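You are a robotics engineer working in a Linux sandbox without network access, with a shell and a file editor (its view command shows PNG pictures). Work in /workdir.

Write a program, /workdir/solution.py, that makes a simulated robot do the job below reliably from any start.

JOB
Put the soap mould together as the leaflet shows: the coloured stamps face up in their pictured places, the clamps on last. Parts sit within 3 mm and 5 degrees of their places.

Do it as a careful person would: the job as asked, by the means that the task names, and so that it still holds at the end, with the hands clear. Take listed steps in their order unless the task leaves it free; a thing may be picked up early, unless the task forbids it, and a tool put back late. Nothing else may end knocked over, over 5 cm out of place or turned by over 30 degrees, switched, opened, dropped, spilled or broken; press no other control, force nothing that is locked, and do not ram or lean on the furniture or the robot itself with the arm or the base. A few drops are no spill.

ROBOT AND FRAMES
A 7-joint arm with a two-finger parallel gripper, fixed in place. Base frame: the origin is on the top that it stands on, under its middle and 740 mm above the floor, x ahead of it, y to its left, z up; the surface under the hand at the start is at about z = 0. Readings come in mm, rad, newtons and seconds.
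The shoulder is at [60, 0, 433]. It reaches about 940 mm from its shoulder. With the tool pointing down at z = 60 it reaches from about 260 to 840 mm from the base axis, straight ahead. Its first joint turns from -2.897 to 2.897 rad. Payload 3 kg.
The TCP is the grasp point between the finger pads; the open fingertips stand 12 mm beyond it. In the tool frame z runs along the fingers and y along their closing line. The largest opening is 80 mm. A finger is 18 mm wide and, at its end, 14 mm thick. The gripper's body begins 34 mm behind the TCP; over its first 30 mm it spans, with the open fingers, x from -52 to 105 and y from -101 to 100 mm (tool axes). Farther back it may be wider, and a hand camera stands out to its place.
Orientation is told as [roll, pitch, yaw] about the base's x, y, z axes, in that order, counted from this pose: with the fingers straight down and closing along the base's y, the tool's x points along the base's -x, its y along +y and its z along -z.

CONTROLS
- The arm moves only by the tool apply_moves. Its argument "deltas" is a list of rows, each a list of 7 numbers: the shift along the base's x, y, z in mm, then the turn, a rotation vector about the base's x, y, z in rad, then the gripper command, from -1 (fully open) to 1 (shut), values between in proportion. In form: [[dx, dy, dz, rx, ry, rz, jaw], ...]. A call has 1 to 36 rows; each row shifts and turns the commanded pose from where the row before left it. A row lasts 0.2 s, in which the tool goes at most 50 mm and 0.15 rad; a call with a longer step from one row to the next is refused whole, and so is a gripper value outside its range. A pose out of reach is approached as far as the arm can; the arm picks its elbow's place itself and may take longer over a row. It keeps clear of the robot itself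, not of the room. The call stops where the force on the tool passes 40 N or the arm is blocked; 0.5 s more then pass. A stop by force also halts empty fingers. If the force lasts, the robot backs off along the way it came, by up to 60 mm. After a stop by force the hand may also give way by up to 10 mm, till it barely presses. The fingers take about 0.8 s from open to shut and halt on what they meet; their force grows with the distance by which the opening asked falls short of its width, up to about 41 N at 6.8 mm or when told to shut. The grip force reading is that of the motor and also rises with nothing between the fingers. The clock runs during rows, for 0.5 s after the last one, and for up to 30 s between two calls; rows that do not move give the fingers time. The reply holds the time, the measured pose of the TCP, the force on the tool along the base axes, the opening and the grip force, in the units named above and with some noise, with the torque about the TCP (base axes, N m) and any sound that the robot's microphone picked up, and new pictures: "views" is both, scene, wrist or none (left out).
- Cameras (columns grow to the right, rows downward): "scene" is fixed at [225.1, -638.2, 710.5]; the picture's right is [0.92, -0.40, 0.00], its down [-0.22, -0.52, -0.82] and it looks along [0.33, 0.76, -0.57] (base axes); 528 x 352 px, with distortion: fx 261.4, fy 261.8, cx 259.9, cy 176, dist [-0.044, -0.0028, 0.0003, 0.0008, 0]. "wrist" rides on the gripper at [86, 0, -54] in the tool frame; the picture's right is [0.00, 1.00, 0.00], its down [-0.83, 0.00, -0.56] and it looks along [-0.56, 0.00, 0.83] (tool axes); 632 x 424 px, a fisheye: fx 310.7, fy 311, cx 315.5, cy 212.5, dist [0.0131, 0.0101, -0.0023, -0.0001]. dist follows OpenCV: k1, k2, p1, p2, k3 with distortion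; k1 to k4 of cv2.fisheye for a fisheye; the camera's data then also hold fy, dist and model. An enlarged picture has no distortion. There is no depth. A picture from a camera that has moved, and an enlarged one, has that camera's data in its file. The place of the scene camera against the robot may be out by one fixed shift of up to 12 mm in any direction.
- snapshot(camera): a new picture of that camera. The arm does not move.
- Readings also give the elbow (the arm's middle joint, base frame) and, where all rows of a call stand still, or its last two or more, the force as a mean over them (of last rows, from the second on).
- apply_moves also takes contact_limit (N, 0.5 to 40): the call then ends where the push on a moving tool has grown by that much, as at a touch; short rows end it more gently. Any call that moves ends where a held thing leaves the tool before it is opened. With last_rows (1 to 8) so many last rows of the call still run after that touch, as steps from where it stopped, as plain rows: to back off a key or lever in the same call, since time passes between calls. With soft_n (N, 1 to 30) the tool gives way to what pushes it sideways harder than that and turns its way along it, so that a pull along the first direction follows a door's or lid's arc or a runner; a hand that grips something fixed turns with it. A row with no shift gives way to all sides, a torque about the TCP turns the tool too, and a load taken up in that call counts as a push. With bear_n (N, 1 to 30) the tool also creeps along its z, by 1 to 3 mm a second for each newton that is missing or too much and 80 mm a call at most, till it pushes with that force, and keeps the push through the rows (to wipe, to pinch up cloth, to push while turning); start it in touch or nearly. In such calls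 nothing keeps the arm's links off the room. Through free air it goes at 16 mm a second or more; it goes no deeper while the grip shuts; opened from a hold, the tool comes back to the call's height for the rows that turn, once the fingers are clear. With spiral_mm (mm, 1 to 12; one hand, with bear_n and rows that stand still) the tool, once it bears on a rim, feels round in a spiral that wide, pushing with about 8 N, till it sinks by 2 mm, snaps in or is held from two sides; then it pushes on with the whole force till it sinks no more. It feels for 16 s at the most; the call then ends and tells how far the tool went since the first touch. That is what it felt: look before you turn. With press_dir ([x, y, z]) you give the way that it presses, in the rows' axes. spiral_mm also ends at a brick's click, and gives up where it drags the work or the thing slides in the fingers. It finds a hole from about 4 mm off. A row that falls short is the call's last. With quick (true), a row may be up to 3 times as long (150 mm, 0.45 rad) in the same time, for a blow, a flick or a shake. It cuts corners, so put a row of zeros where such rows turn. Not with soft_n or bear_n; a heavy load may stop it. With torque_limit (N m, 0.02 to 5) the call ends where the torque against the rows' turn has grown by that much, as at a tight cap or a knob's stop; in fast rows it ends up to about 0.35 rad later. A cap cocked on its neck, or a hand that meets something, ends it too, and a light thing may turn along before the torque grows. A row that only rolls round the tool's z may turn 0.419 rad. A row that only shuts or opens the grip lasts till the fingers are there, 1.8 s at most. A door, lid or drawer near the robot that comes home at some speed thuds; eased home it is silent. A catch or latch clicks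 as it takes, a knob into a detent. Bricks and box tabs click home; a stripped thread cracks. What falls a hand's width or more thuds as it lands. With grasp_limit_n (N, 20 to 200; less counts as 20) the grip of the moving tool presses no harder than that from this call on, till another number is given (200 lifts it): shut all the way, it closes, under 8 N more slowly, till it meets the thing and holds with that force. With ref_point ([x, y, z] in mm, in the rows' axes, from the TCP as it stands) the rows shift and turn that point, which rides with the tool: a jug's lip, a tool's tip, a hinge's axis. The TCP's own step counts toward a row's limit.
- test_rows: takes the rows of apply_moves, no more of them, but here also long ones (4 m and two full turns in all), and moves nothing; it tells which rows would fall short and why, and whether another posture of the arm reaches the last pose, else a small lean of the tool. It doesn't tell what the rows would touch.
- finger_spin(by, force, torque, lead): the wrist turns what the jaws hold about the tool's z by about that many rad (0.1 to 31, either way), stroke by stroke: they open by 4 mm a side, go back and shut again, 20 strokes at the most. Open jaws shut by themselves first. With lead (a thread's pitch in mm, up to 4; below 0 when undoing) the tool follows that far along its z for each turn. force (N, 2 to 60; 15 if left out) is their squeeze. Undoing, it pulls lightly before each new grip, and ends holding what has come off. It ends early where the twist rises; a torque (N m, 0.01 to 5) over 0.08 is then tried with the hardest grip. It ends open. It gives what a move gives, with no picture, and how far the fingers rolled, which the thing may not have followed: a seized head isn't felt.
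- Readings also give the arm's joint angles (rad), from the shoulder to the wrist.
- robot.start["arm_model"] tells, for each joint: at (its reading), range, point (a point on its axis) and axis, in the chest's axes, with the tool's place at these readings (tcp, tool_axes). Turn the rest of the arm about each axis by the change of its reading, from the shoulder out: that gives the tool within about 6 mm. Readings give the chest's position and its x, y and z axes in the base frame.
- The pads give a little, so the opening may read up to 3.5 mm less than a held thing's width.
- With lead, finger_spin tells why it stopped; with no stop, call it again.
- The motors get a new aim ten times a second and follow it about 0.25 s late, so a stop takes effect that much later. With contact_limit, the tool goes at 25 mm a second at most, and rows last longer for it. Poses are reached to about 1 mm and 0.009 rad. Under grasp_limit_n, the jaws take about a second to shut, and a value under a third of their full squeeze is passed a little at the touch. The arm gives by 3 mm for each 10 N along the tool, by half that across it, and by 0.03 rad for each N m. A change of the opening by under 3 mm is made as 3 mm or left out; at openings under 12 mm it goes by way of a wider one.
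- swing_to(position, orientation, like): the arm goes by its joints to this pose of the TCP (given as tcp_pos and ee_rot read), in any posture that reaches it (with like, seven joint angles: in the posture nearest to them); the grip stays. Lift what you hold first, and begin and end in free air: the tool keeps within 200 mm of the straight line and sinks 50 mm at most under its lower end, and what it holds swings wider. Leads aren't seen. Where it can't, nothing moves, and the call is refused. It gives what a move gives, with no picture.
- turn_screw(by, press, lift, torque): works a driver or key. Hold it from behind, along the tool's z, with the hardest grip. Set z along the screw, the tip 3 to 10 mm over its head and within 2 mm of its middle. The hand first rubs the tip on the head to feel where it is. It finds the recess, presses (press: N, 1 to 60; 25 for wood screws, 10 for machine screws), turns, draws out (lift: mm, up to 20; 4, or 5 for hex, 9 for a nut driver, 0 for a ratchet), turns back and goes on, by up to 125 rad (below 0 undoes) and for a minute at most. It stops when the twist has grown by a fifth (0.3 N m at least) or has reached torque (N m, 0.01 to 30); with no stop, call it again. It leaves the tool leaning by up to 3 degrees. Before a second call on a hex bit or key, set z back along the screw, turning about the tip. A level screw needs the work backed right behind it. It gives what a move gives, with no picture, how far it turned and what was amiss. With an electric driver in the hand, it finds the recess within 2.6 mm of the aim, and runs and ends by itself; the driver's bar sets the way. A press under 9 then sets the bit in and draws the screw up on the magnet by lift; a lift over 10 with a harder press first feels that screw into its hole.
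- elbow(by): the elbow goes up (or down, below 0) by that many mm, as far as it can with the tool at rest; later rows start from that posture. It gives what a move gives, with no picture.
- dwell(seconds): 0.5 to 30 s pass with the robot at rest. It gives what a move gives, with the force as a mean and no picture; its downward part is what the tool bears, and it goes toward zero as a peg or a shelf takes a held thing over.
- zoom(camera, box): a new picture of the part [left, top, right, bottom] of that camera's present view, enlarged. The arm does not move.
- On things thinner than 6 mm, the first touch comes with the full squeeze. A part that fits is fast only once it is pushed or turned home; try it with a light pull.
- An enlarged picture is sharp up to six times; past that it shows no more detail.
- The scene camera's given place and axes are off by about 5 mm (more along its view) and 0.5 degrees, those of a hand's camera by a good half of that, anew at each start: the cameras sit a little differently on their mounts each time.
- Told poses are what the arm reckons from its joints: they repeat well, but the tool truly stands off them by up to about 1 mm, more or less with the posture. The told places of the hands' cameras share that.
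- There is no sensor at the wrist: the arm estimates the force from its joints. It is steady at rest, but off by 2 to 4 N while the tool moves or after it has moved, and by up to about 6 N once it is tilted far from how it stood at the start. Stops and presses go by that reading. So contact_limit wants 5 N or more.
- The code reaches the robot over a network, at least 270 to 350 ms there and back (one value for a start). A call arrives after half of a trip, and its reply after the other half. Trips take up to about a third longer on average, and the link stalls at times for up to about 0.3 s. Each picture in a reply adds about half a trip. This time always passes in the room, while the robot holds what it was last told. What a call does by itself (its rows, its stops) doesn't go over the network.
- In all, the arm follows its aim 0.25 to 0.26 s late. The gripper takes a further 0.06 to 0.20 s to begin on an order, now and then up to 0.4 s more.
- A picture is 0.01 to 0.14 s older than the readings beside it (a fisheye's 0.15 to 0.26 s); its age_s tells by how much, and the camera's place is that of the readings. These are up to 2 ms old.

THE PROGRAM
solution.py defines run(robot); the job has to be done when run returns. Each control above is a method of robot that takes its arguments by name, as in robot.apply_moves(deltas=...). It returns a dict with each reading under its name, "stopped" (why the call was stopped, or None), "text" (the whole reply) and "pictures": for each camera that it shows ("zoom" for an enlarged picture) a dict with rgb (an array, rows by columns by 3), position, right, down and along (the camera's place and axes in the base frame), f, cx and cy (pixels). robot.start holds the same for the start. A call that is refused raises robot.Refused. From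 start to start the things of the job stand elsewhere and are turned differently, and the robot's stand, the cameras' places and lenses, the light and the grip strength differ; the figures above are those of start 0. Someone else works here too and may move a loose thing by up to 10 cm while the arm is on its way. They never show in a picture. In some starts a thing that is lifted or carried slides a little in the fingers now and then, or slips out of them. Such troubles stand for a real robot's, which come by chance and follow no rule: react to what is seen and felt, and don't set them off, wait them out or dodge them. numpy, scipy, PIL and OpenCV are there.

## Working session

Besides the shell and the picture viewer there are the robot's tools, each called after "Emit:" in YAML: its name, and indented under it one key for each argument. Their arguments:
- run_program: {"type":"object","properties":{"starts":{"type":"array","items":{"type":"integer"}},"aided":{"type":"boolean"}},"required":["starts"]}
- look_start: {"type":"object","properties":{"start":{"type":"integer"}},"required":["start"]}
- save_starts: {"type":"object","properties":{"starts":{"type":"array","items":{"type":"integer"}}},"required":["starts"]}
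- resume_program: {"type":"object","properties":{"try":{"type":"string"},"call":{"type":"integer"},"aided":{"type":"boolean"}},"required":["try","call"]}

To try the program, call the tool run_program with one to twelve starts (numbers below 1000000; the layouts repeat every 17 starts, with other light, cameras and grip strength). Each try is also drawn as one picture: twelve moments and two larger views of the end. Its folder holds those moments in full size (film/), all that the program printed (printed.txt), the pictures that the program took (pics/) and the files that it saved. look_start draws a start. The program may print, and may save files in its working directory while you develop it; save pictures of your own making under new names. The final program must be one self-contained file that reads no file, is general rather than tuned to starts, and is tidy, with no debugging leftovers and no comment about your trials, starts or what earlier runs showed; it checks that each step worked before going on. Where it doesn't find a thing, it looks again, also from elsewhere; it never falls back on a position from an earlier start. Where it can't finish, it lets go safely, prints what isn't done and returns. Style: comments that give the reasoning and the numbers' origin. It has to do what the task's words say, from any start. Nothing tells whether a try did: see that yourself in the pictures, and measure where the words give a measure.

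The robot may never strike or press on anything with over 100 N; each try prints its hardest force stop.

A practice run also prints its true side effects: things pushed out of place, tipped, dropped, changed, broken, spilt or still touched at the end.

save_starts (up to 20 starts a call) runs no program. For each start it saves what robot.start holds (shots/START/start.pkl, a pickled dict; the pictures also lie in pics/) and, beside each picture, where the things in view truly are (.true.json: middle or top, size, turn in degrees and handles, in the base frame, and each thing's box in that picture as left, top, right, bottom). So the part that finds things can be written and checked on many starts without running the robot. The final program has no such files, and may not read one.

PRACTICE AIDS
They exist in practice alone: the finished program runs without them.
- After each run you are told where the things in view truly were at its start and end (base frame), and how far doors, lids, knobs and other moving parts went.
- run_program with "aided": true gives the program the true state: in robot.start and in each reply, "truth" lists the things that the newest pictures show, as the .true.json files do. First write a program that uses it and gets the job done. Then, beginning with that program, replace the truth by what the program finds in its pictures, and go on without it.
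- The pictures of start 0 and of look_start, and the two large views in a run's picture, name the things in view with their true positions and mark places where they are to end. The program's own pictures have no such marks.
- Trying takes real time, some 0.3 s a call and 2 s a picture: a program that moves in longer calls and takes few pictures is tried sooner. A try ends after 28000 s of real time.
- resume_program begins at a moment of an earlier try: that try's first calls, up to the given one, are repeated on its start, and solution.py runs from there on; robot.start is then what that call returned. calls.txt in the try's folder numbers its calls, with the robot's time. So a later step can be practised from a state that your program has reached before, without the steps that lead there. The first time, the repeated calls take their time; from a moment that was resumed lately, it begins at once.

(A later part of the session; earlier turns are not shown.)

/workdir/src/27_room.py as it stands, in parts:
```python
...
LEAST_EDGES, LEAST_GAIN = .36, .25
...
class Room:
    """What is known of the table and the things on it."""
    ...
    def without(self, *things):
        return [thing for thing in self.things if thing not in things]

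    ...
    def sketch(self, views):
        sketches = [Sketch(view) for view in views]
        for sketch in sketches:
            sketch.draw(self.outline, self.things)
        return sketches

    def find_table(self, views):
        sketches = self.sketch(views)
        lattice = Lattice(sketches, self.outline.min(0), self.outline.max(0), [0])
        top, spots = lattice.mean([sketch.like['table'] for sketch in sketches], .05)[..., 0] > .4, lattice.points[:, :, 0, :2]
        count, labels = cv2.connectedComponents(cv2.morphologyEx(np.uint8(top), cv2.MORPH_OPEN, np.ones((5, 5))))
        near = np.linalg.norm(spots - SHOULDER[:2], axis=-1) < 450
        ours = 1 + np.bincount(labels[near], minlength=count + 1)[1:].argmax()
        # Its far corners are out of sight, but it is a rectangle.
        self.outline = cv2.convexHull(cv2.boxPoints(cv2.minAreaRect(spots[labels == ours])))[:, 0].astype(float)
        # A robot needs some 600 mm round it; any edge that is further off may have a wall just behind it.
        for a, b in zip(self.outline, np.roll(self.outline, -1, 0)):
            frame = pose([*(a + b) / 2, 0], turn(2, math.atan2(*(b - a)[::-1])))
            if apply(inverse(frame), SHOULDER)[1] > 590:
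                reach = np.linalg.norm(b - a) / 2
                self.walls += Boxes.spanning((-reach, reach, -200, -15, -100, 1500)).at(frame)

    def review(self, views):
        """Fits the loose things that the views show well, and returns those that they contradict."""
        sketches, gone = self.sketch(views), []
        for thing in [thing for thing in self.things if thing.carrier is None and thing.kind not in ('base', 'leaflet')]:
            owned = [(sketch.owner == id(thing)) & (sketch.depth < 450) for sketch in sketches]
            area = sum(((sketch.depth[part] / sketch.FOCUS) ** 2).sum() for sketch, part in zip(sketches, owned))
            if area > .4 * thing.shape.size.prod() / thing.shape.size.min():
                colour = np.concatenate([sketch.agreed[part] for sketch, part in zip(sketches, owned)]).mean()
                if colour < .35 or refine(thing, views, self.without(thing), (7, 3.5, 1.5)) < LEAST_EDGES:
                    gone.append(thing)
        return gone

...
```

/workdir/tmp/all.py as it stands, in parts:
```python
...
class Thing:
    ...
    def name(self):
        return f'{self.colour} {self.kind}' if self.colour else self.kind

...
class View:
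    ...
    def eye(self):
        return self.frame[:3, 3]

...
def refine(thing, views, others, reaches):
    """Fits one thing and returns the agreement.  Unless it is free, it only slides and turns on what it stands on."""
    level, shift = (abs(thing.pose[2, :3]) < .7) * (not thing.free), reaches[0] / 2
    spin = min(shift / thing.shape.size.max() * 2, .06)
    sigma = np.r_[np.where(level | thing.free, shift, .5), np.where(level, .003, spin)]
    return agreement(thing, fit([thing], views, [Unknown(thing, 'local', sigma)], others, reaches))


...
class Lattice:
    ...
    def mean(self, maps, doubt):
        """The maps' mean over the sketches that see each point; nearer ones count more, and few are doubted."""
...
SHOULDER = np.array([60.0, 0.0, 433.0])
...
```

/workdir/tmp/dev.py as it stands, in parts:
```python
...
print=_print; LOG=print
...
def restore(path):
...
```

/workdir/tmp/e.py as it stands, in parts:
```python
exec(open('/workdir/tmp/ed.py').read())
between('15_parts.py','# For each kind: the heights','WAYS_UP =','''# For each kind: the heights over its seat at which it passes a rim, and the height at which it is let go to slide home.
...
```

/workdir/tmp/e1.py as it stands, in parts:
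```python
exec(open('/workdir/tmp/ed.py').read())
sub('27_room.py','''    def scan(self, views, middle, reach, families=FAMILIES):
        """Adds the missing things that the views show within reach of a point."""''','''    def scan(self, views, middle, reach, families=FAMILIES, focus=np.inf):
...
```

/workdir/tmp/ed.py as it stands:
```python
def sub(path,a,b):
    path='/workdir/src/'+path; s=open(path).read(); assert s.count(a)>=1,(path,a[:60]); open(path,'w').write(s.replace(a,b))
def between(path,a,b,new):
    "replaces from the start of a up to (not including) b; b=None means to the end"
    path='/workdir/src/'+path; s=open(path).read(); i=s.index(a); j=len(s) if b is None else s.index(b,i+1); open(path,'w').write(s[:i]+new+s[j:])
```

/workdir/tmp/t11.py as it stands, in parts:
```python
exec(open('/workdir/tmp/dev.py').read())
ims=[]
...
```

View /workdir/tmp/a.png

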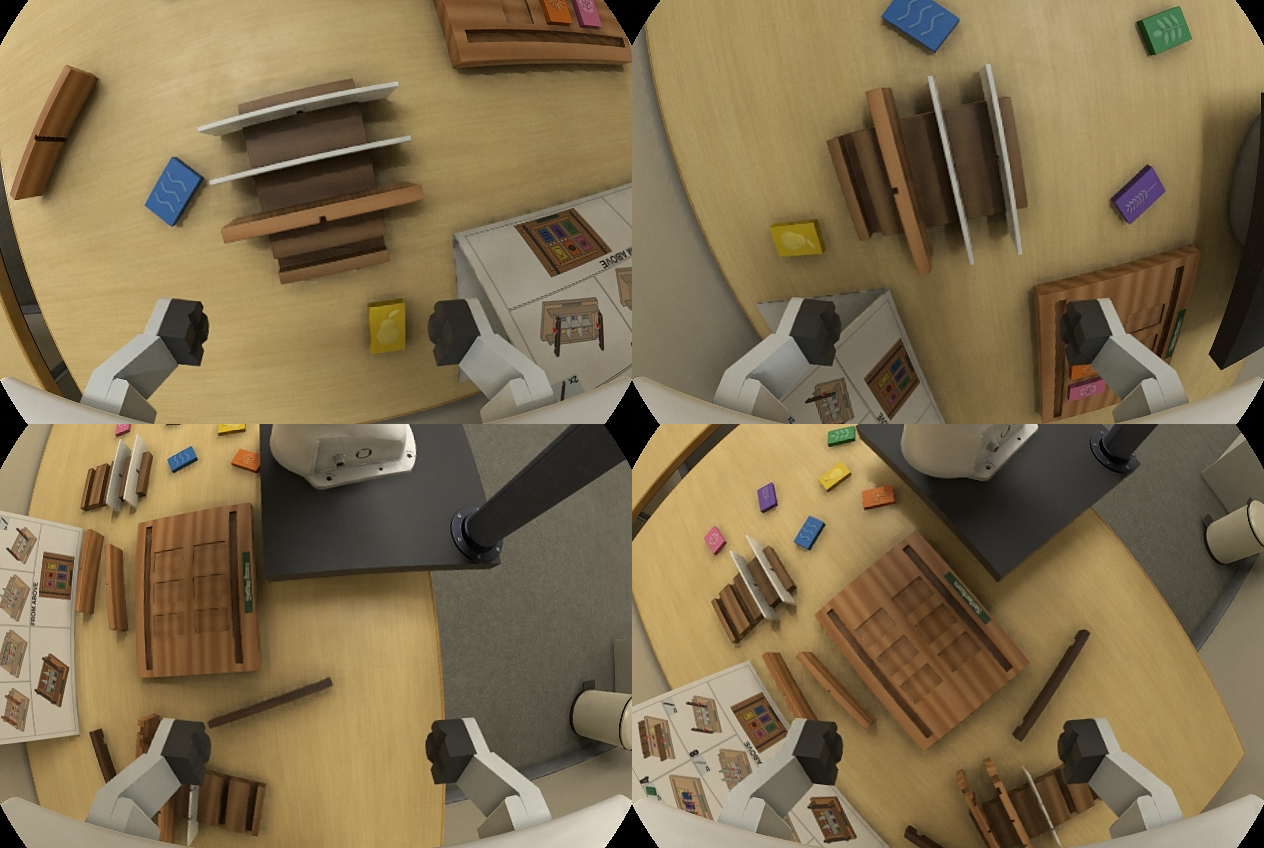

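Emit:
run_program:
  starts: [163]
  aided: false

```text
start 163: the program ran to its end; ended at 1219 s after 576 calls; force stops 0; side effects: none; picture: runs/048_start163/film.png
truly, at the start (base frame, mm): pink soap stamp middle [320.0, -188.0, 6.0], turned -108.0 degrees; orange soap stamp middle [198.0, -108.0, 6.0], turned -82.0 degrees; yellow soap stamp middle [500.0, -347.0, 6.0], turned 164.0 degrees; green soap stamp middle [110.0, -261.0, 6.0], turned -54.0 degrees; purple soap stamp middle [440.0, 223.0, 6.0], turned 76.0 degrees; blue soap stamp middle [213.0, -222.0, 6.0], turned -86.0 degrees; dark mould clamp middle [123.0, 445.0, 14.0], turned -87.0 degrees; dark mould clamp middle [509.0, 267.0, 14.0], turned 95.0 degrees; long divider middle [353.0, 441.0, 29.0], turned -84.0 degrees; mould side middle [400.0, 447.0, 33.0], turned -84.0 degrees; mould side middle [448.0, 452.0, 33.0], turned 96.0 degrees; short divider middle [406.0, -182.0, 29.0], turned -90.0 degrees; short divider middle [448.0, -182.0, 29.0], turned -90.0 degrees; mould end middle [314.0, -399.0, 23.0], turned 143.0 degrees; mould end middle [472.0, 18.0, 23.0], turned -62.0 degrees; leaflet middle [653.0, 131.0, 133.0], turned -90.0 degrees
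truly, at the end (base frame, mm): pink soap stamp middle [326.0, 156.0, 26.0], turned -90.0 degrees; orange soap stamp middle [326.0, 100.0, 26.0], turned 90.0 degrees; yellow soap stamp middle [326.0, 44.0, 26.0], turned -90.0 degrees; green soap stamp middle [250.0, 156.0, 26.0], turned -90.0 degrees; purple soap stamp middle [250.0, 100.0, 26.0], turned -90.0 degrees; blue soap stamp middle [250.0, 44.0, 26.0], turned -90.0 degrees; dark mould clamp middle [287.0, 209.0, 62.0], turned 0.0 degrees; dark mould clamp middle [287.0, -9.0, 62.0], turned 0.0 degrees; long divider middle [287.0, 100.0, 47.0], turned -90.0 degrees; mould side middle [208.0, 100.0, 43.0], turned -90.0 degrees; mould side middle [368.0, 100.0, 43.0], turned 90.0 degrees; short divider middle [287.0, 128.0, 47.0], turned -180.0 degrees; short divider middle [288.0, 72.0, 47.0], turned -180.0 degrees; mould end middle [287.0, 188.0, 47.0], turned -180.0 degrees; mould end middle [288.0, 12.0, 47.0], turned 0.0 degrees; soap mould base middle [284.0, 100.0, 12.0], turned -90.0 degrees
side: the arm fell short
end: the end slipped out
The mould is together.
```

```bash
cd /workdir
python3 - <<'E'
exec(open('tmp/ed.py').read())
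sub('27_room.py',"""        ours = 1 + np.bincount(labels[near], minlength=count + 1)[1:].argmax()
""","""        # The things on it may cut it into several patches; those of other furniture do not come so near.
        cells = np.bincount(labels[near & top], minlength=count) * (np.arange(count) > 0)
        ours = (cells > cells.max() / 12)[labels]
""")
sub('27_room.py',"spots[labels == ours]","spots[ours]")
E
cat > tmp/t12.py <<'E'
exec(open('/workdir/tmp/dev.py').read())
out=[]
for f in sorted(glob.glob('runs/04[2-7]_start*/d1.pkl'))[int(sys.argv[1])::2]:
    a,vs=restore(f)
    if a.tag!='survey': continue
    old=a.room.outline; a.camera.offset=np.eye(4); R=Room(); R.find_table(vs[:11])
    s=lambda o:sorted(np.linalg.norm(o-np.roll(o,1,0),axis=1)[:2].round().astype(int).tolist())
    out.append(f"{f.split('start')[1][:-7]}:{s(R.outline)}"+('' if s(old)==s(R.outline) else f' WAS {s(old)}'))
print(' '.join(out).replace(', ','x'))
E
(python3 tmp/t12.py 0 & python3 tmp/t12.py 1; wait)
cat > tmp/t13.py <<'E'
# why does review() call things gone?  per examine dump: area, colour, edges of what it would drop
exec(open('/workdir/tmp/dev.py').read())
import re
for run in sys.argv[1:]:
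    for d in re.findall(r'\[d(\d+)\]  gone',open(f'runs/{run}/log.txt').read()):
        a,views=restore(f'runs/{run}/d{d}'); R=a.room; sk=R.sketch(views)
        for t in [t for t in R.things if t.carrier is None and t.kind not in ('base','leaflet')]:
            owned=[(s.owner==id(t))&(s.depth<450) for s in sk]; area=sum(((s.depth[p]/s.FOCUS)**2).sum() for s,p in zip(sk,owned)); need=.4*t.shape.size.prod()/t.shape.size.min()
            if area>need:
                c=np.concatenate([s.agreed[p] for s,p in zip(sk,owned)]).mean(); tb=np.concatenate([s.like['table'][p] for s,p in zip(sk,owned)]).mean(); p0=t.pose
                e=refine(t,views,R.without(t),(7,3.5,1.5))
                if c<.35 or e<LEAST_EDGES: print(run[-4:],d,t.name[:7],p0[:3,3].round().astype(int),f'area {area/need:.1f} col {c:.2f} table {tb:.2f} e {e:.2f} dist {min(np.linalg.norm(v.eye-p0[:3,3]) for v in views):.0f}')
E
python3 tmp/t13.py 047_start1014 044_start152 044_start150 044_start148 044_start153 045_start160 045_start155
```

```text
133:[894x1398] 135:[906x1410] 145:[904x1417] 137:[888x1398] 140:[900x1398] 142:[895x1405] 147:[888x1392] 151:[912x1416] 153:[894x1398] 161:[902x1417] 155:[907x1414] 158:[908x1415] 160:[909x1409] 164:[888x1392] 173:[894x1392] 1003:[894x1392] 1010:[904x1421] 1014:[900x1398]
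132:[900x1986] WAS [900x1308] 134:[900x1404] 139:[894x1398] 136:[901x1402] 138:[891x1396] 141:[908x1413] 143:[895x1396] 146:[900x1410] 148:[899x1409] 150:[894x1386] 152:[896x1401] 156:[900x1398] 154:[894x1386] 157:[894x1386] 159:[894x1386] 162:[895x1399] 170:[894x1398] 1005:[904x1421] 1011:[912x1421] 1018:[900x1398] WAS [660x894]
1014 22 short d [458 -86  32] area 3.1 col 0.20 table 0.10 e 0.50 dist 222
1014 22 short d [415 -86  32] area 3.5 col 0.79 table 0.09 e 0.33 dist 245
1014 26 end [ 358 -357   23] area 3.0 col 0.35 table 0.04 e 0.69 dist 337
1014 27 end [ 359 -358   23] area 3.0 col 0.32 table 0.02 e 0.62 dist 364
1014 28 short d [453 -91  23] area 2.5 col 0.12 table 0.05 e 0.41 dist 230
1014 28 end [ 365 -338   33] area 2.2 col 0.30 table 0.04 e 0.40 dist 355
t152 31 side [427 640  45] area 1.9 col 0.65 table 0.11 e 0.26 dist 384
t152 31 clamp [322 624  14] area 1.1 col 0.82 table 0.17 e 0.27 dist 412
t152 37 short d [359 623  33] area 1.6 col 0.46 table 0.11 e 0.25 dist 259
t152 37 clamp [372 625   7] area 4.5 col 0.76 table 0.00 e 0.30 dist 282
t152 58 short d [442  15  31] area 1.7 col 0.21 table 0.11 e 0.63 dist 234
t150 30 end [ 612 -175   25] area 2.3 col 0.23 table 0.01 e 0.91 dist 329
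t150 33 short d [451 -64  30] area 1.3 col 0.31 table 0.10 e 0.77 dist 294
t150 41 long di [373 502  29] area 2.3 col 0.30 table 0.03 e 0.78 dist 302
t150 68 short d [452 -64  29] area 1.3 col 0.24 table 0.09 e 0.78 dist 264
t148 14 short d [ 399 -219   28] area 1.0 col 0.31 table 0.11 e 0.78 dist 257
t148 44 clamp [747 328  14] area 2.8 col 0.86 table 0.13 e 0.29 dist 314
t148 63 short d [ 369 -224   23] area 4.9 col 0.28 table 0.25 e 0.23 dist 239
t153 25 clamp [527 485  13] area 2.9 col 0.34 table 0.01 e 0.65 dist 358
t153 30 long di [372 534  28] area 2.6 col 0.35 table 0.04 e 0.75 dist 297
t153 92 long di [ 84 320  58] area 1.5 col 0.00 table 1.00 e 0.05 dist 217
t160 36 long di [679 239  28] area 1.5 col 0.15 table 0.03 e 0.82 dist 374
t160 36 long re [679 239  10] area 1.2 col 0.20 table 0.00 e 0.42 dist 383
t160 42 clamp [698 277  15] area 2.8 col 0.60 table 0.35 e 0.14 dist 281
t155 2 long di [708 157  23] area 1.4 col 0.10 table 0.06 e 0.62 dist 389
t155 8 long di [148 136  24] area 2.1 col 0.00 table 0.99 e 0.10 dist 294
t155 21 long di [ 81 203   2] area 1.6 col 0.12 table 0.89 e 0.11 dist 399
```

```bash
cd /workdir && python3 - <<'E'
exec(open('tmp/ed.py').read())
sub('27_room.py',"near = np.linalg.norm(spots - SHOULDER[:2], axis=-1) < 450","near = np.linalg.norm(spots - SHOULDER[:2], axis=-1) < 330")
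between('27_room.py',"                colour = np.concatenate([sketch.agreed","        return gone",'''                colour, table = (np.concatenate([values[part] for values, part in zip(maps, owned)]).mean()
                                 for maps in zip(*((sketch.agreed, sketch.like['table']) for sketch in sketches)))
                # Shade takes the colour of wood and white away; their edges then have to be all the clearer.
                least = LEAST_EDGES if colour > .35 else .55 if table < .5 and not thing.colour else None
                if not least or refine(thing, views, self.without(thing), (7, 3.5, 1.5)) < least:
                    gone.append(thing)
''')
E
(python3 tmp/t12.py 0 & python3 tmp/t12.py 1; wait) | tr ' ' '\n' | grep -B1 -A1 WAS | paste - - - -
grep -n "" runs/047_start1014/calls.txt | sed -n '168,182p' | cut -c1-200; sed -n '/clamp slipped out/,$p' runs/047_start1011/log.txt | sed 's/\[m[0-9]*\]//g' | grep "inspect\|plan\|!!\|borrow" | cut -c1-120 | head -24
```

```text
1018:[900x1398]	WAS	[660x894]	
168:168 334.2 s snapshot
169:169 336.9 s swing_to
170:170 337.2 s snapshot
171:171 341.8 s swing_to
172:172 342.1 s snapshot
173:173 344.9 s swing_to
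174:174 345.2 s snapshot
175:175 351.2 s swing_to
176:176 351.5 s snapshot
177:177 353.9 s swing_to
178:178 356.1 s swing_to
179:179 356.4 s snapshot
180:180 361.6 s zoom
181:181 363.4 s swing_to
182:182 366.2 s apply_moves
!! clamp: the clamp slipped out
[d168][d169]  inspect 0.37 [620.6 185.7  19.8] up [0.1 0.  1. ] [ -2.8   0.2   0.    2.1  -1.7 179.1]
  plan 3.2 seat [36.   0.  17.4] lean 7 bite 10
[d176]  inspect 0.64 [507.4 321.    6.1] up [ 0. -1.  0.] [-0.   0.3  0.4 -0.1  0.  -0. ]
  plan 6.3 aside [ 13.  -10.9   0. ] lean 30 bite 10
[d179]  inspect 0.58 [417.1 299.8 104.2] up [ 1.  0. -0.] [ 0.2  0.1 -0.4  0.4 -0.  -0. ]
  plan 1.0 aside [96.  0.  0.] lean 0 bite 20
[d182]  inspect 0.60 [415.4 298.2 104.2] up [ 1. -0.  0.] [ 0.2 -0.1  1.4  0.2  0.   0.1]
  plan 1.0 aside [96.  0.  0.] lean 0 bite 20
[d185]  inspect 0.57 [415.8 298.1 104.6] up [ 1. -0.  0.] [ 0.6 -0.1  0.9  0.3  0.   0. ]
  plan 1.0 aside [96.  0.  0.] lean 0 bite 20
[d188]  inspect 0.57 [415.4 298.5 104.7] up [ 1. -0.  0.] [0.7 0.  0.9 0.1 0.  0. ]
  plan 1.0 aside [96.  0.  0.] lean 0 bite 20
[d191]  inspect 0.59 [415.7 298.2 104.4] up [ 1. -0.  0.] [ 0.4 -0.   0.7 -0.3  0.1  0. ]
  plan 1.0 aside [96.  0.  0.] lean 0 bite 20
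[d194]  inspect 0.59 [415.2 298.7 104.2] up [1. 0. 0.] [ 0.2  0.2  1.2  0.1  0.  -0. ]
  plan 1.0 aside [96.  0.  0.] lean 0 bite 20
[d197]  inspect 0.58 [415.  298.4 104.6] up [ 1. -0.  0.] [0.6 0.3 1.4 0.2 0.  0. ]
  plan 1.0 aside [96.  0.  0.] lean 0 bite 20
[d200]  inspect 0.60 [416.7 299.2 104.5] up [ 1. -0.  0.] [ 0.5 -0.1  0.4 -0.1  0.   0. ]
  plan 1.0 aside [96.  0.  0.] lean 0 bite 20
[d203]  inspect 0.57 [415.7 298.1 104.3] up [ 1. -0. -0.] [ 0.3 -0.3  0.9  0.  -0.   0. ]
  plan 1.0 aside [96.  0.  0.] lean 0 bite 20
[d206]  inspect 0.59 [415.3 298.8 104.3] up [ 1. -0.  0.] [0.3 0.2 0.8 0.  0.  0. ]
```

```bash
cd /workdir && wc -l src/* && ls runs | tail -5
```

```text
    19 src/00_head.py
   221 src/10_geometry.py
   176 src/15_parts.py
   339 src/20_vision.py
   158 src/25_search.py
   238 src/27_room.py
   147 src/30_arm.py
   313 src/40_plan.py
   143 src/50_work.py
   654 src/60_parts.py
    10 src/90_job.py
    38 src/95_debug.py
  2456 total
047_start1010
047_start1011
047_start1014
047_start1018
048_start163
```

```bash
cd /workdir && cat src/30_arm.py src/50_work.py
```

```text
# ---------------------------------------------------------------- the arm

TOOL_DOWN = np.diag([-1.0, 1.0, -1.0])     # the tool's axes at roll = pitch = yaw = 0
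FULL_OPENING = 80.0
SHOULDER = np.array([60.0, 0.0, 433.0])
JOINT_MARGIN = 0.04                        # rad kept from every joint's stop
ROLL_MARGIN = 0.15                         # the robot does not work round the last joint's stop as this model does


def tool_pose(position, yaw, pitch):
    """At pitch 0 the camera looks along the yaw and 56 degrees down; more pitch steepens its view."""
    return pose(position, turn(2, yaw) @ turn(1, pitch) @ TOOL_DOWN)


def between(start, end, step):
    """Evenly spaced poses on the straight way, the start left out.  A row of the robot's may turn by 0.15 rad."""
    shift = end[:3, 3] - start[:3, 3]
    spin = to_rotvec(end[:3, :3] @ start[:3, :3].T)
    count = max(1, math.ceil(np.linalg.norm(shift) / step), math.ceil(np.linalg.norm(spin) / .14))
    return [pose(start[:3, 3] + shift * part, from_rotvec(spin * part) @ start[:3, :3])
            for part in np.arange(1, count + 1) / count]


def polar(position):
    """Distance and bearing from the first joint's axis."""
    x, y = position[0] - SHOULDER[0], position[1] - SHOULDER[1]
    return math.hypot(x, y), math.atan2(y, x)


def from_polar(radius, bearing, height):
    return np.array([SHOULDER[0] + radius * math.cos(bearing), SHOULDER[1] + radius * math.sin(bearing), height])


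class Kinematics:
    """The arm's model, to choose postures and to tell what is within reach."""

    def __init__(self, start):
        model = start['arm_model']
        chest = pose(start['chest position'], np.array(start['chest axes']).T)
        self.at, self.range = np.array(model['at']), np.array(model['range'])
        self.points = apply(chest, model['point'])
        self.axes = unit(np.array(model['axis']) @ chest[:3, :3].T)
        left, _, right = np.linalg.svd(np.array(model['tool_axes']).T)
        self.tool = chest @ pose(model['tcp'], left @ right)

    def forward(self, joints):
        """The tool's pose, and a point on each joint's axis with that axis."""
        frame, points, axes = np.eye(4), [], []
        for point, axis, angle in zip(self.points, self.axes, joints - self.at):
            points.append(frame[:3, :3] @ point + frame[:3, 3])
            axes.append(frame[:3, :3] @ axis)
            rotation = from_rotvec(axis * angle)
            frame = frame @ pose(point - rotation @ point, rotation)
        return frame @ self.tool, np.array(points), np.array(axes)

    def forearm(self, joints):
        """A box round the forearm and the wrist, which bulges by 135 mm to one side."""
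        _, points, axes = self.forward(joints)
        along, across = axes[4] * np.sign(axes[4] @ (points[4] - points[3])), axes[5]
        return Boxes.spanning((-380, 60, -60, 135, -60, 60)).at(pose(points[4], np.c_[along, across, np.cross(along, across)]))

    def solve(self, tool, guess=None):
        """Joint angles for the pose with the elbow up, or None if it is out of reach."""
        if guess is None:
            bearing = polar(apply(tool, [0, 0, -200]))[1]
            heading = tool[:3, 1]
            twist = wrap(math.atan2(-heading[0], heading[1]) - bearing - 45 * DEG) + 45 * DEG
            guess = [bearing, .4, 0, 2.0, 0, .8, -twist]
        joints = np.array(guess, float)
        low, high = self.range.T + [[JOINT_MARGIN], [-JOINT_MARGIN]]
        for _ in range(40):
            now, points, axes = self.forward(joints)
            # 200 mm is the tool's length: it makes turns comparable with shifts.
            miss = np.r_[tool[:3, 3] - now[:3, 3], 200 * to_rotvec(tool[:3, :3] @ now[:3, :3].T)]
            if np.linalg.norm(miss) < .5:
                return joints if low[6] + ROLL_MARGIN < joints[6] < high[6] - ROLL_MARGIN else None
            slope = np.c_[np.cross(axes, now[:3, 3] - points), 200 * axes].T
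            # The third and fifth joints take the arm out of its upright plane: they are used sparingly.
            ease = np.array([1, 1, .1, 1, .3, 1, 1])
            for _ in range(2):
                step = ease * (slope.T @ np.linalg.solve((slope * ease) @ slope.T + 30 * np.eye(6), miss))
                ease[((joints <= low) & (step < 0)) | ((joints >= high) & (step > 0))] = 0
            moved = np.clip(joints + step * min(1, .5 / abs(step).max()), low, high)
            if abs(moved - joints).max() < 2e-4:
                break
            joints = moved
        return None


class Arm:
    """Moves the tool through absolute poses and keeps the latest readings."""

    def __init__(self, robot):
        self.robot = robot
        self.model = Kinematics(robot.start)
        self.opening = FULL_OPENING          # as asked; the reading is self.width
        self._note(robot.start)
        self.aim = self.pose

    def _note(self, reply):
        self.reply = reply
        NOTE(reply)
        self.pose = pose(reply['tcp_pos'], Rotation.from_euler('xyz', reply['ee_rot']).as_matrix() @ TOOL_DOWN)
        self.width = reply['width']
        self.joints = np.array(reply['joint angles'])

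    def _rows(self, poses, start):
        jaw = 1 - 2 * self.opening / FULL_OPENING
        return [[*map(float, b[:3, 3] - a[:3, 3]), *map(float, to_rotvec(b[:3, :3] @ a[:3, :3].T)), float(jaw)]
                for a, b in zip([start] + poses, poses)]

    def follow(self, poses, **options):
        """Goes through the poses, one a row.  Returns why it was stopped, or None."""
        for first in range(0, len(poses), 36):
            chunk = poses[first:first + 36]
            self._note(self.robot.apply_moves(deltas=self._rows(chunk, self.aim), **options))
            self.aim = chunk[-1]
            miss = twist_between(self.aim, self.pose)
            short = np.linalg.norm(miss[:3]) > 6 or np.linalg.norm(miss[3:]) > 3 * DEG
            why = self.reply['stopped'] or (short and 'the arm fell short')
            if why:
                self.aim = self.pose
                return why
        return None

    def move(self, *targets, step=25.0, **options):
        """Straight from each pose to the next, `step` mm a row."""
        return self.follow([row for a, b in zip((self.aim,) + targets, targets) for row in between(a, b, step)], **options)

    def swing(self, target, joints, stride):
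        """Goes by the joints to the posture, in parts of so many rad at most.  Returns why it was stopped, or None."""
        start, count = self.joints, math.ceil(abs(joints - self.joints).max() / stride + 1e-9)
        for k in range(1, count + 1):
            posture = start + (joints - start) * k / count
            tool = target if k == count else self.model.forward(posture)[0]
            angles = Rotation.from_matrix(tool[:3, :3] @ TOOL_DOWN).as_euler('xyz')
            self._note(self.robot.swing_to(position=tool[:3, 3].tolist(), orientation=angles.tolist(), like=posture.tolist()))
            self.aim = self.pose if self.reply['stopped'] else tool
            if self.reply['stopped']:
                return self.reply['stopped']
        return None

    def set_opening(self, opening):
        self.opening = float(np.clip(opening, 0, FULL_OPENING))
        self.follow([self.aim] * 3)




# ---------------------------------------------------------------- the hand and its eye

TOUCH = 9.0            # N: above the force reading's own wander, and too little to harm anything
PUSH = 20.0            # N: twice what the base weighs
SINK = .3              # mm a row while feeling for a touch
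HOVER = 7.0            # mm between a held part and its seat's rim while both are measured
SURE = .45             # the least share of its edges that a part shows from close by


class Trouble(Exception):
    """A step did not work out; the part is tried afresh."""


class Hand:
    """Looks, travels and keeps track of what the fingers hold."""

    def __init__(self, robot):
        self.robot, self.arm = robot, Arm(robot)
        self.camera, self.room = Camera(), Room()
        mount = inverse(self.arm.pose) @ View(robot.start['pictures']['wrist'], self.camera).told
        self.planner = Planner(self.arm.model, self.room, mount)
        self.held, self.grip = None, None
        self.way = None                  # the way out, while the hand is down among the things
        self.clues = []                  # (kind, colour, where to look) for things that were lost from sight
        self.held_at = None              # where the held part was last known to be in the fingers

    def _view(self, picture):
        # The fingers are drawn a little large, but not towards each other, where a held part's edges are.
        return View(picture, self.camera, (finger_boxes(self.arm.width + 7).grown(2) + HAND_BODY).at(self.arm.pose))

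    def look(self):
        return self._view(NOTE(self.robot.snapshot(camera='wrist'))['pictures']['wrist'])

    def enlarge(self, view, points):
        """An enlarged picture of the part of the view that holds these points, by six times at most."""
        height, width = view.rgb.shape[:2]
        pixels = view.project(points)
        half = np.clip(np.ptp(pixels, axis=0).max() / 2 + 14, width / 12, height / 2 - 1)
        middle = np.clip((pixels.min(0) + pixels.max(0)) / 2, half, np.array([width, height]) - half)
        box = [int(value) for value in (*(middle - half), *(middle + half))]
        return self._view(self.robot.zoom(camera='wrist', box=box)['pictures']['zoom'])

    def look_at(self, points, height, twists=(0, 180, 90, -90), aside=0):
        vantage = self.planner.vantage(points, height, twists, aside)
        if not vantage:
            raise Trouble('no place to look from')
        self.travel(*vantage)
        return self.look()

    def body(self):
        hand = hand_boxes(self.arm.width)
        return hand + self.held.shape.hull.at(self.held.local) if self.held else hand

    def travel(self, target, joints):
        """Swings to a pose in free air: directly, or else by way of higher ones."""
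        arm = self.arm

        def aloft(tool):
            radius, bearing = polar(tool[:3, 3])
            high = pose(from_polar(np.clip(radius, 400, 600), bearing, 420), tool[:3, :3])
            return high, arm.model.solve(high)

        self.withdraw()
        obstacles = self.planner.obstacles(self.held)
        # The robot refuses a long swing out of a cramped or flipped posture, but takes it in short parts.
        # Those keep to the way that was checked, so they need less room.
        for stride, floor, margin in ((7, 95, 12), (.5, 95, 12), (.5, 20, 5)):
            here, there = aloft(arm.pose), aloft(target)
            halfway = aloft(arm.model.forward((arm.joints + joints) / 2)[0])
            for via in ([], [halfway], [there], [here], [here, halfway, there]):
                stops = via + [(target, joints)]
                postures = [arm.joints] + [posture for _, posture in stops]
                if all(posture is not None for posture in postures) and all(
                        self.planner.swing_is_clear(a, b, self.body(), obstacles, floor, margin) for a, b in zip(postures, postures[1:])):
                    with contextlib.suppress(self.robot.Refused):
                        for stop in stops:
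                            self.check(arm.swing(*stop, stride))
                        return
                    LOG('  refused', stride, arm.joints, stop[1], arm.pose[:3, 3], stop[0][:3, 3])
            up = shifted(arm.aim, [0, 0, max(0, 300 - arm.aim[2, 3])])
            out = pose([*aloft(up)[0][:2, 3], up[2, 3]], up[:3, :3])
            for path in ([up, out], [out]):
                steps = [step for a, b in zip([arm.aim] + path, path) for step in between(a, b, 20)]
                if all(self.body().at(step).gap(obstacles, 6) > 5 for step in steps):
                    arm.move(*path)
                    self.check()
                    break
        raise Trouble('no clear way')

    def check(self, stopped=None):
        """Raises the trouble, if the last move was stopped or has lost what the fingers held."""
        part, here = self.held, self.arm.pose[:3, 3]
        if part and self.arm.width < self.grip.width - min(4, self.grip.width / 2):
            self.held = None
            self.forget(part)
            if np.linalg.norm((here - self.held_at)[:2]) > 150:
                self.clues += [(part.kind, part.colour, spot) for spot in (self.held_at, (self.held_at + here) / 2)]
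            self.arm.set_opening(self.grip.width + 2 * ROOM_TO_LEAVE)
            raise Trouble(f'the {part.name} slipped out')
        self.held_at = here
        if stopped:
            raise Trouble(stopped)

    def forget(self, part):
        self.clues.append((part.kind, part.colour, part.pose[:3, 3]))
        part.ride(None)
        self.room.things, self.room.forgotten = self.room.without(part), self.room.forgotten[-5:] + [part]

    def descend(self, way):
        """Comes down a way from free air to its last corner, slowly once the fingers are near the things."""
        self.travel(way.poses[-1], way.joints)
        self.way = way
        self.check(self.arm.move(*way.poses[-2:0:-1], step=14))

    def withdraw(self):
        """Goes straight up from wherever the hand is, and on along the way out."""
        way, self.way = self.way, None
        if way:
            rise = way.poses[1][2, 3] - self.arm.aim[2, 3]
            if rise > 1:
                self.check(self.arm.move(shifted(self.arm.aim, [0, 0, rise]), step=9))
            self.check(self.arm.move(*way.poses[2:]))

    def settle_on(self, target):
        """The arm ignores turns under half a degree, so it comes to the pose from a wider turn and from above."""
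        aside = pose(target[:3, 3] + [0, 0, 4], turn(2, 1.5 * DEG) @ target[:3, :3])
        self.check(self.arm.move(aside, aside, target, target, step=12))

    def feel_down(self, tool, sway=.65, lever=np.inf):
        """Sinks slowly to the pose, circling about it, till something bears.  Returns why it was stopped, or None.

        The arm ignores steps under 1 mm: only with a step sideways does it sink by less, and so touch softly.
        Wider circles, and turns that move the end of a lever as much, find a groove that is not quite where it was seen.
        """
        heights = np.arange(self.arm.aim[2, 3] - tool[2, 3], 0, -SINK)
        angles = np.arange(len(heights)) * 2 * math.asin(min(.6 / sway, .9))
        circles = [pose(tool[:3, 3] + [sway * math.cos(angle), sway * math.sin(angle), height],
                        turn(2, sway / lever * math.sin(.6 * angle)) @ tool[:3, :3]) for angle, height in zip(angles, heights)]
        stopped = self.arm.follow(circles + [tool], contact_limit=TOUCH)
        self.check()
        return stopped
```

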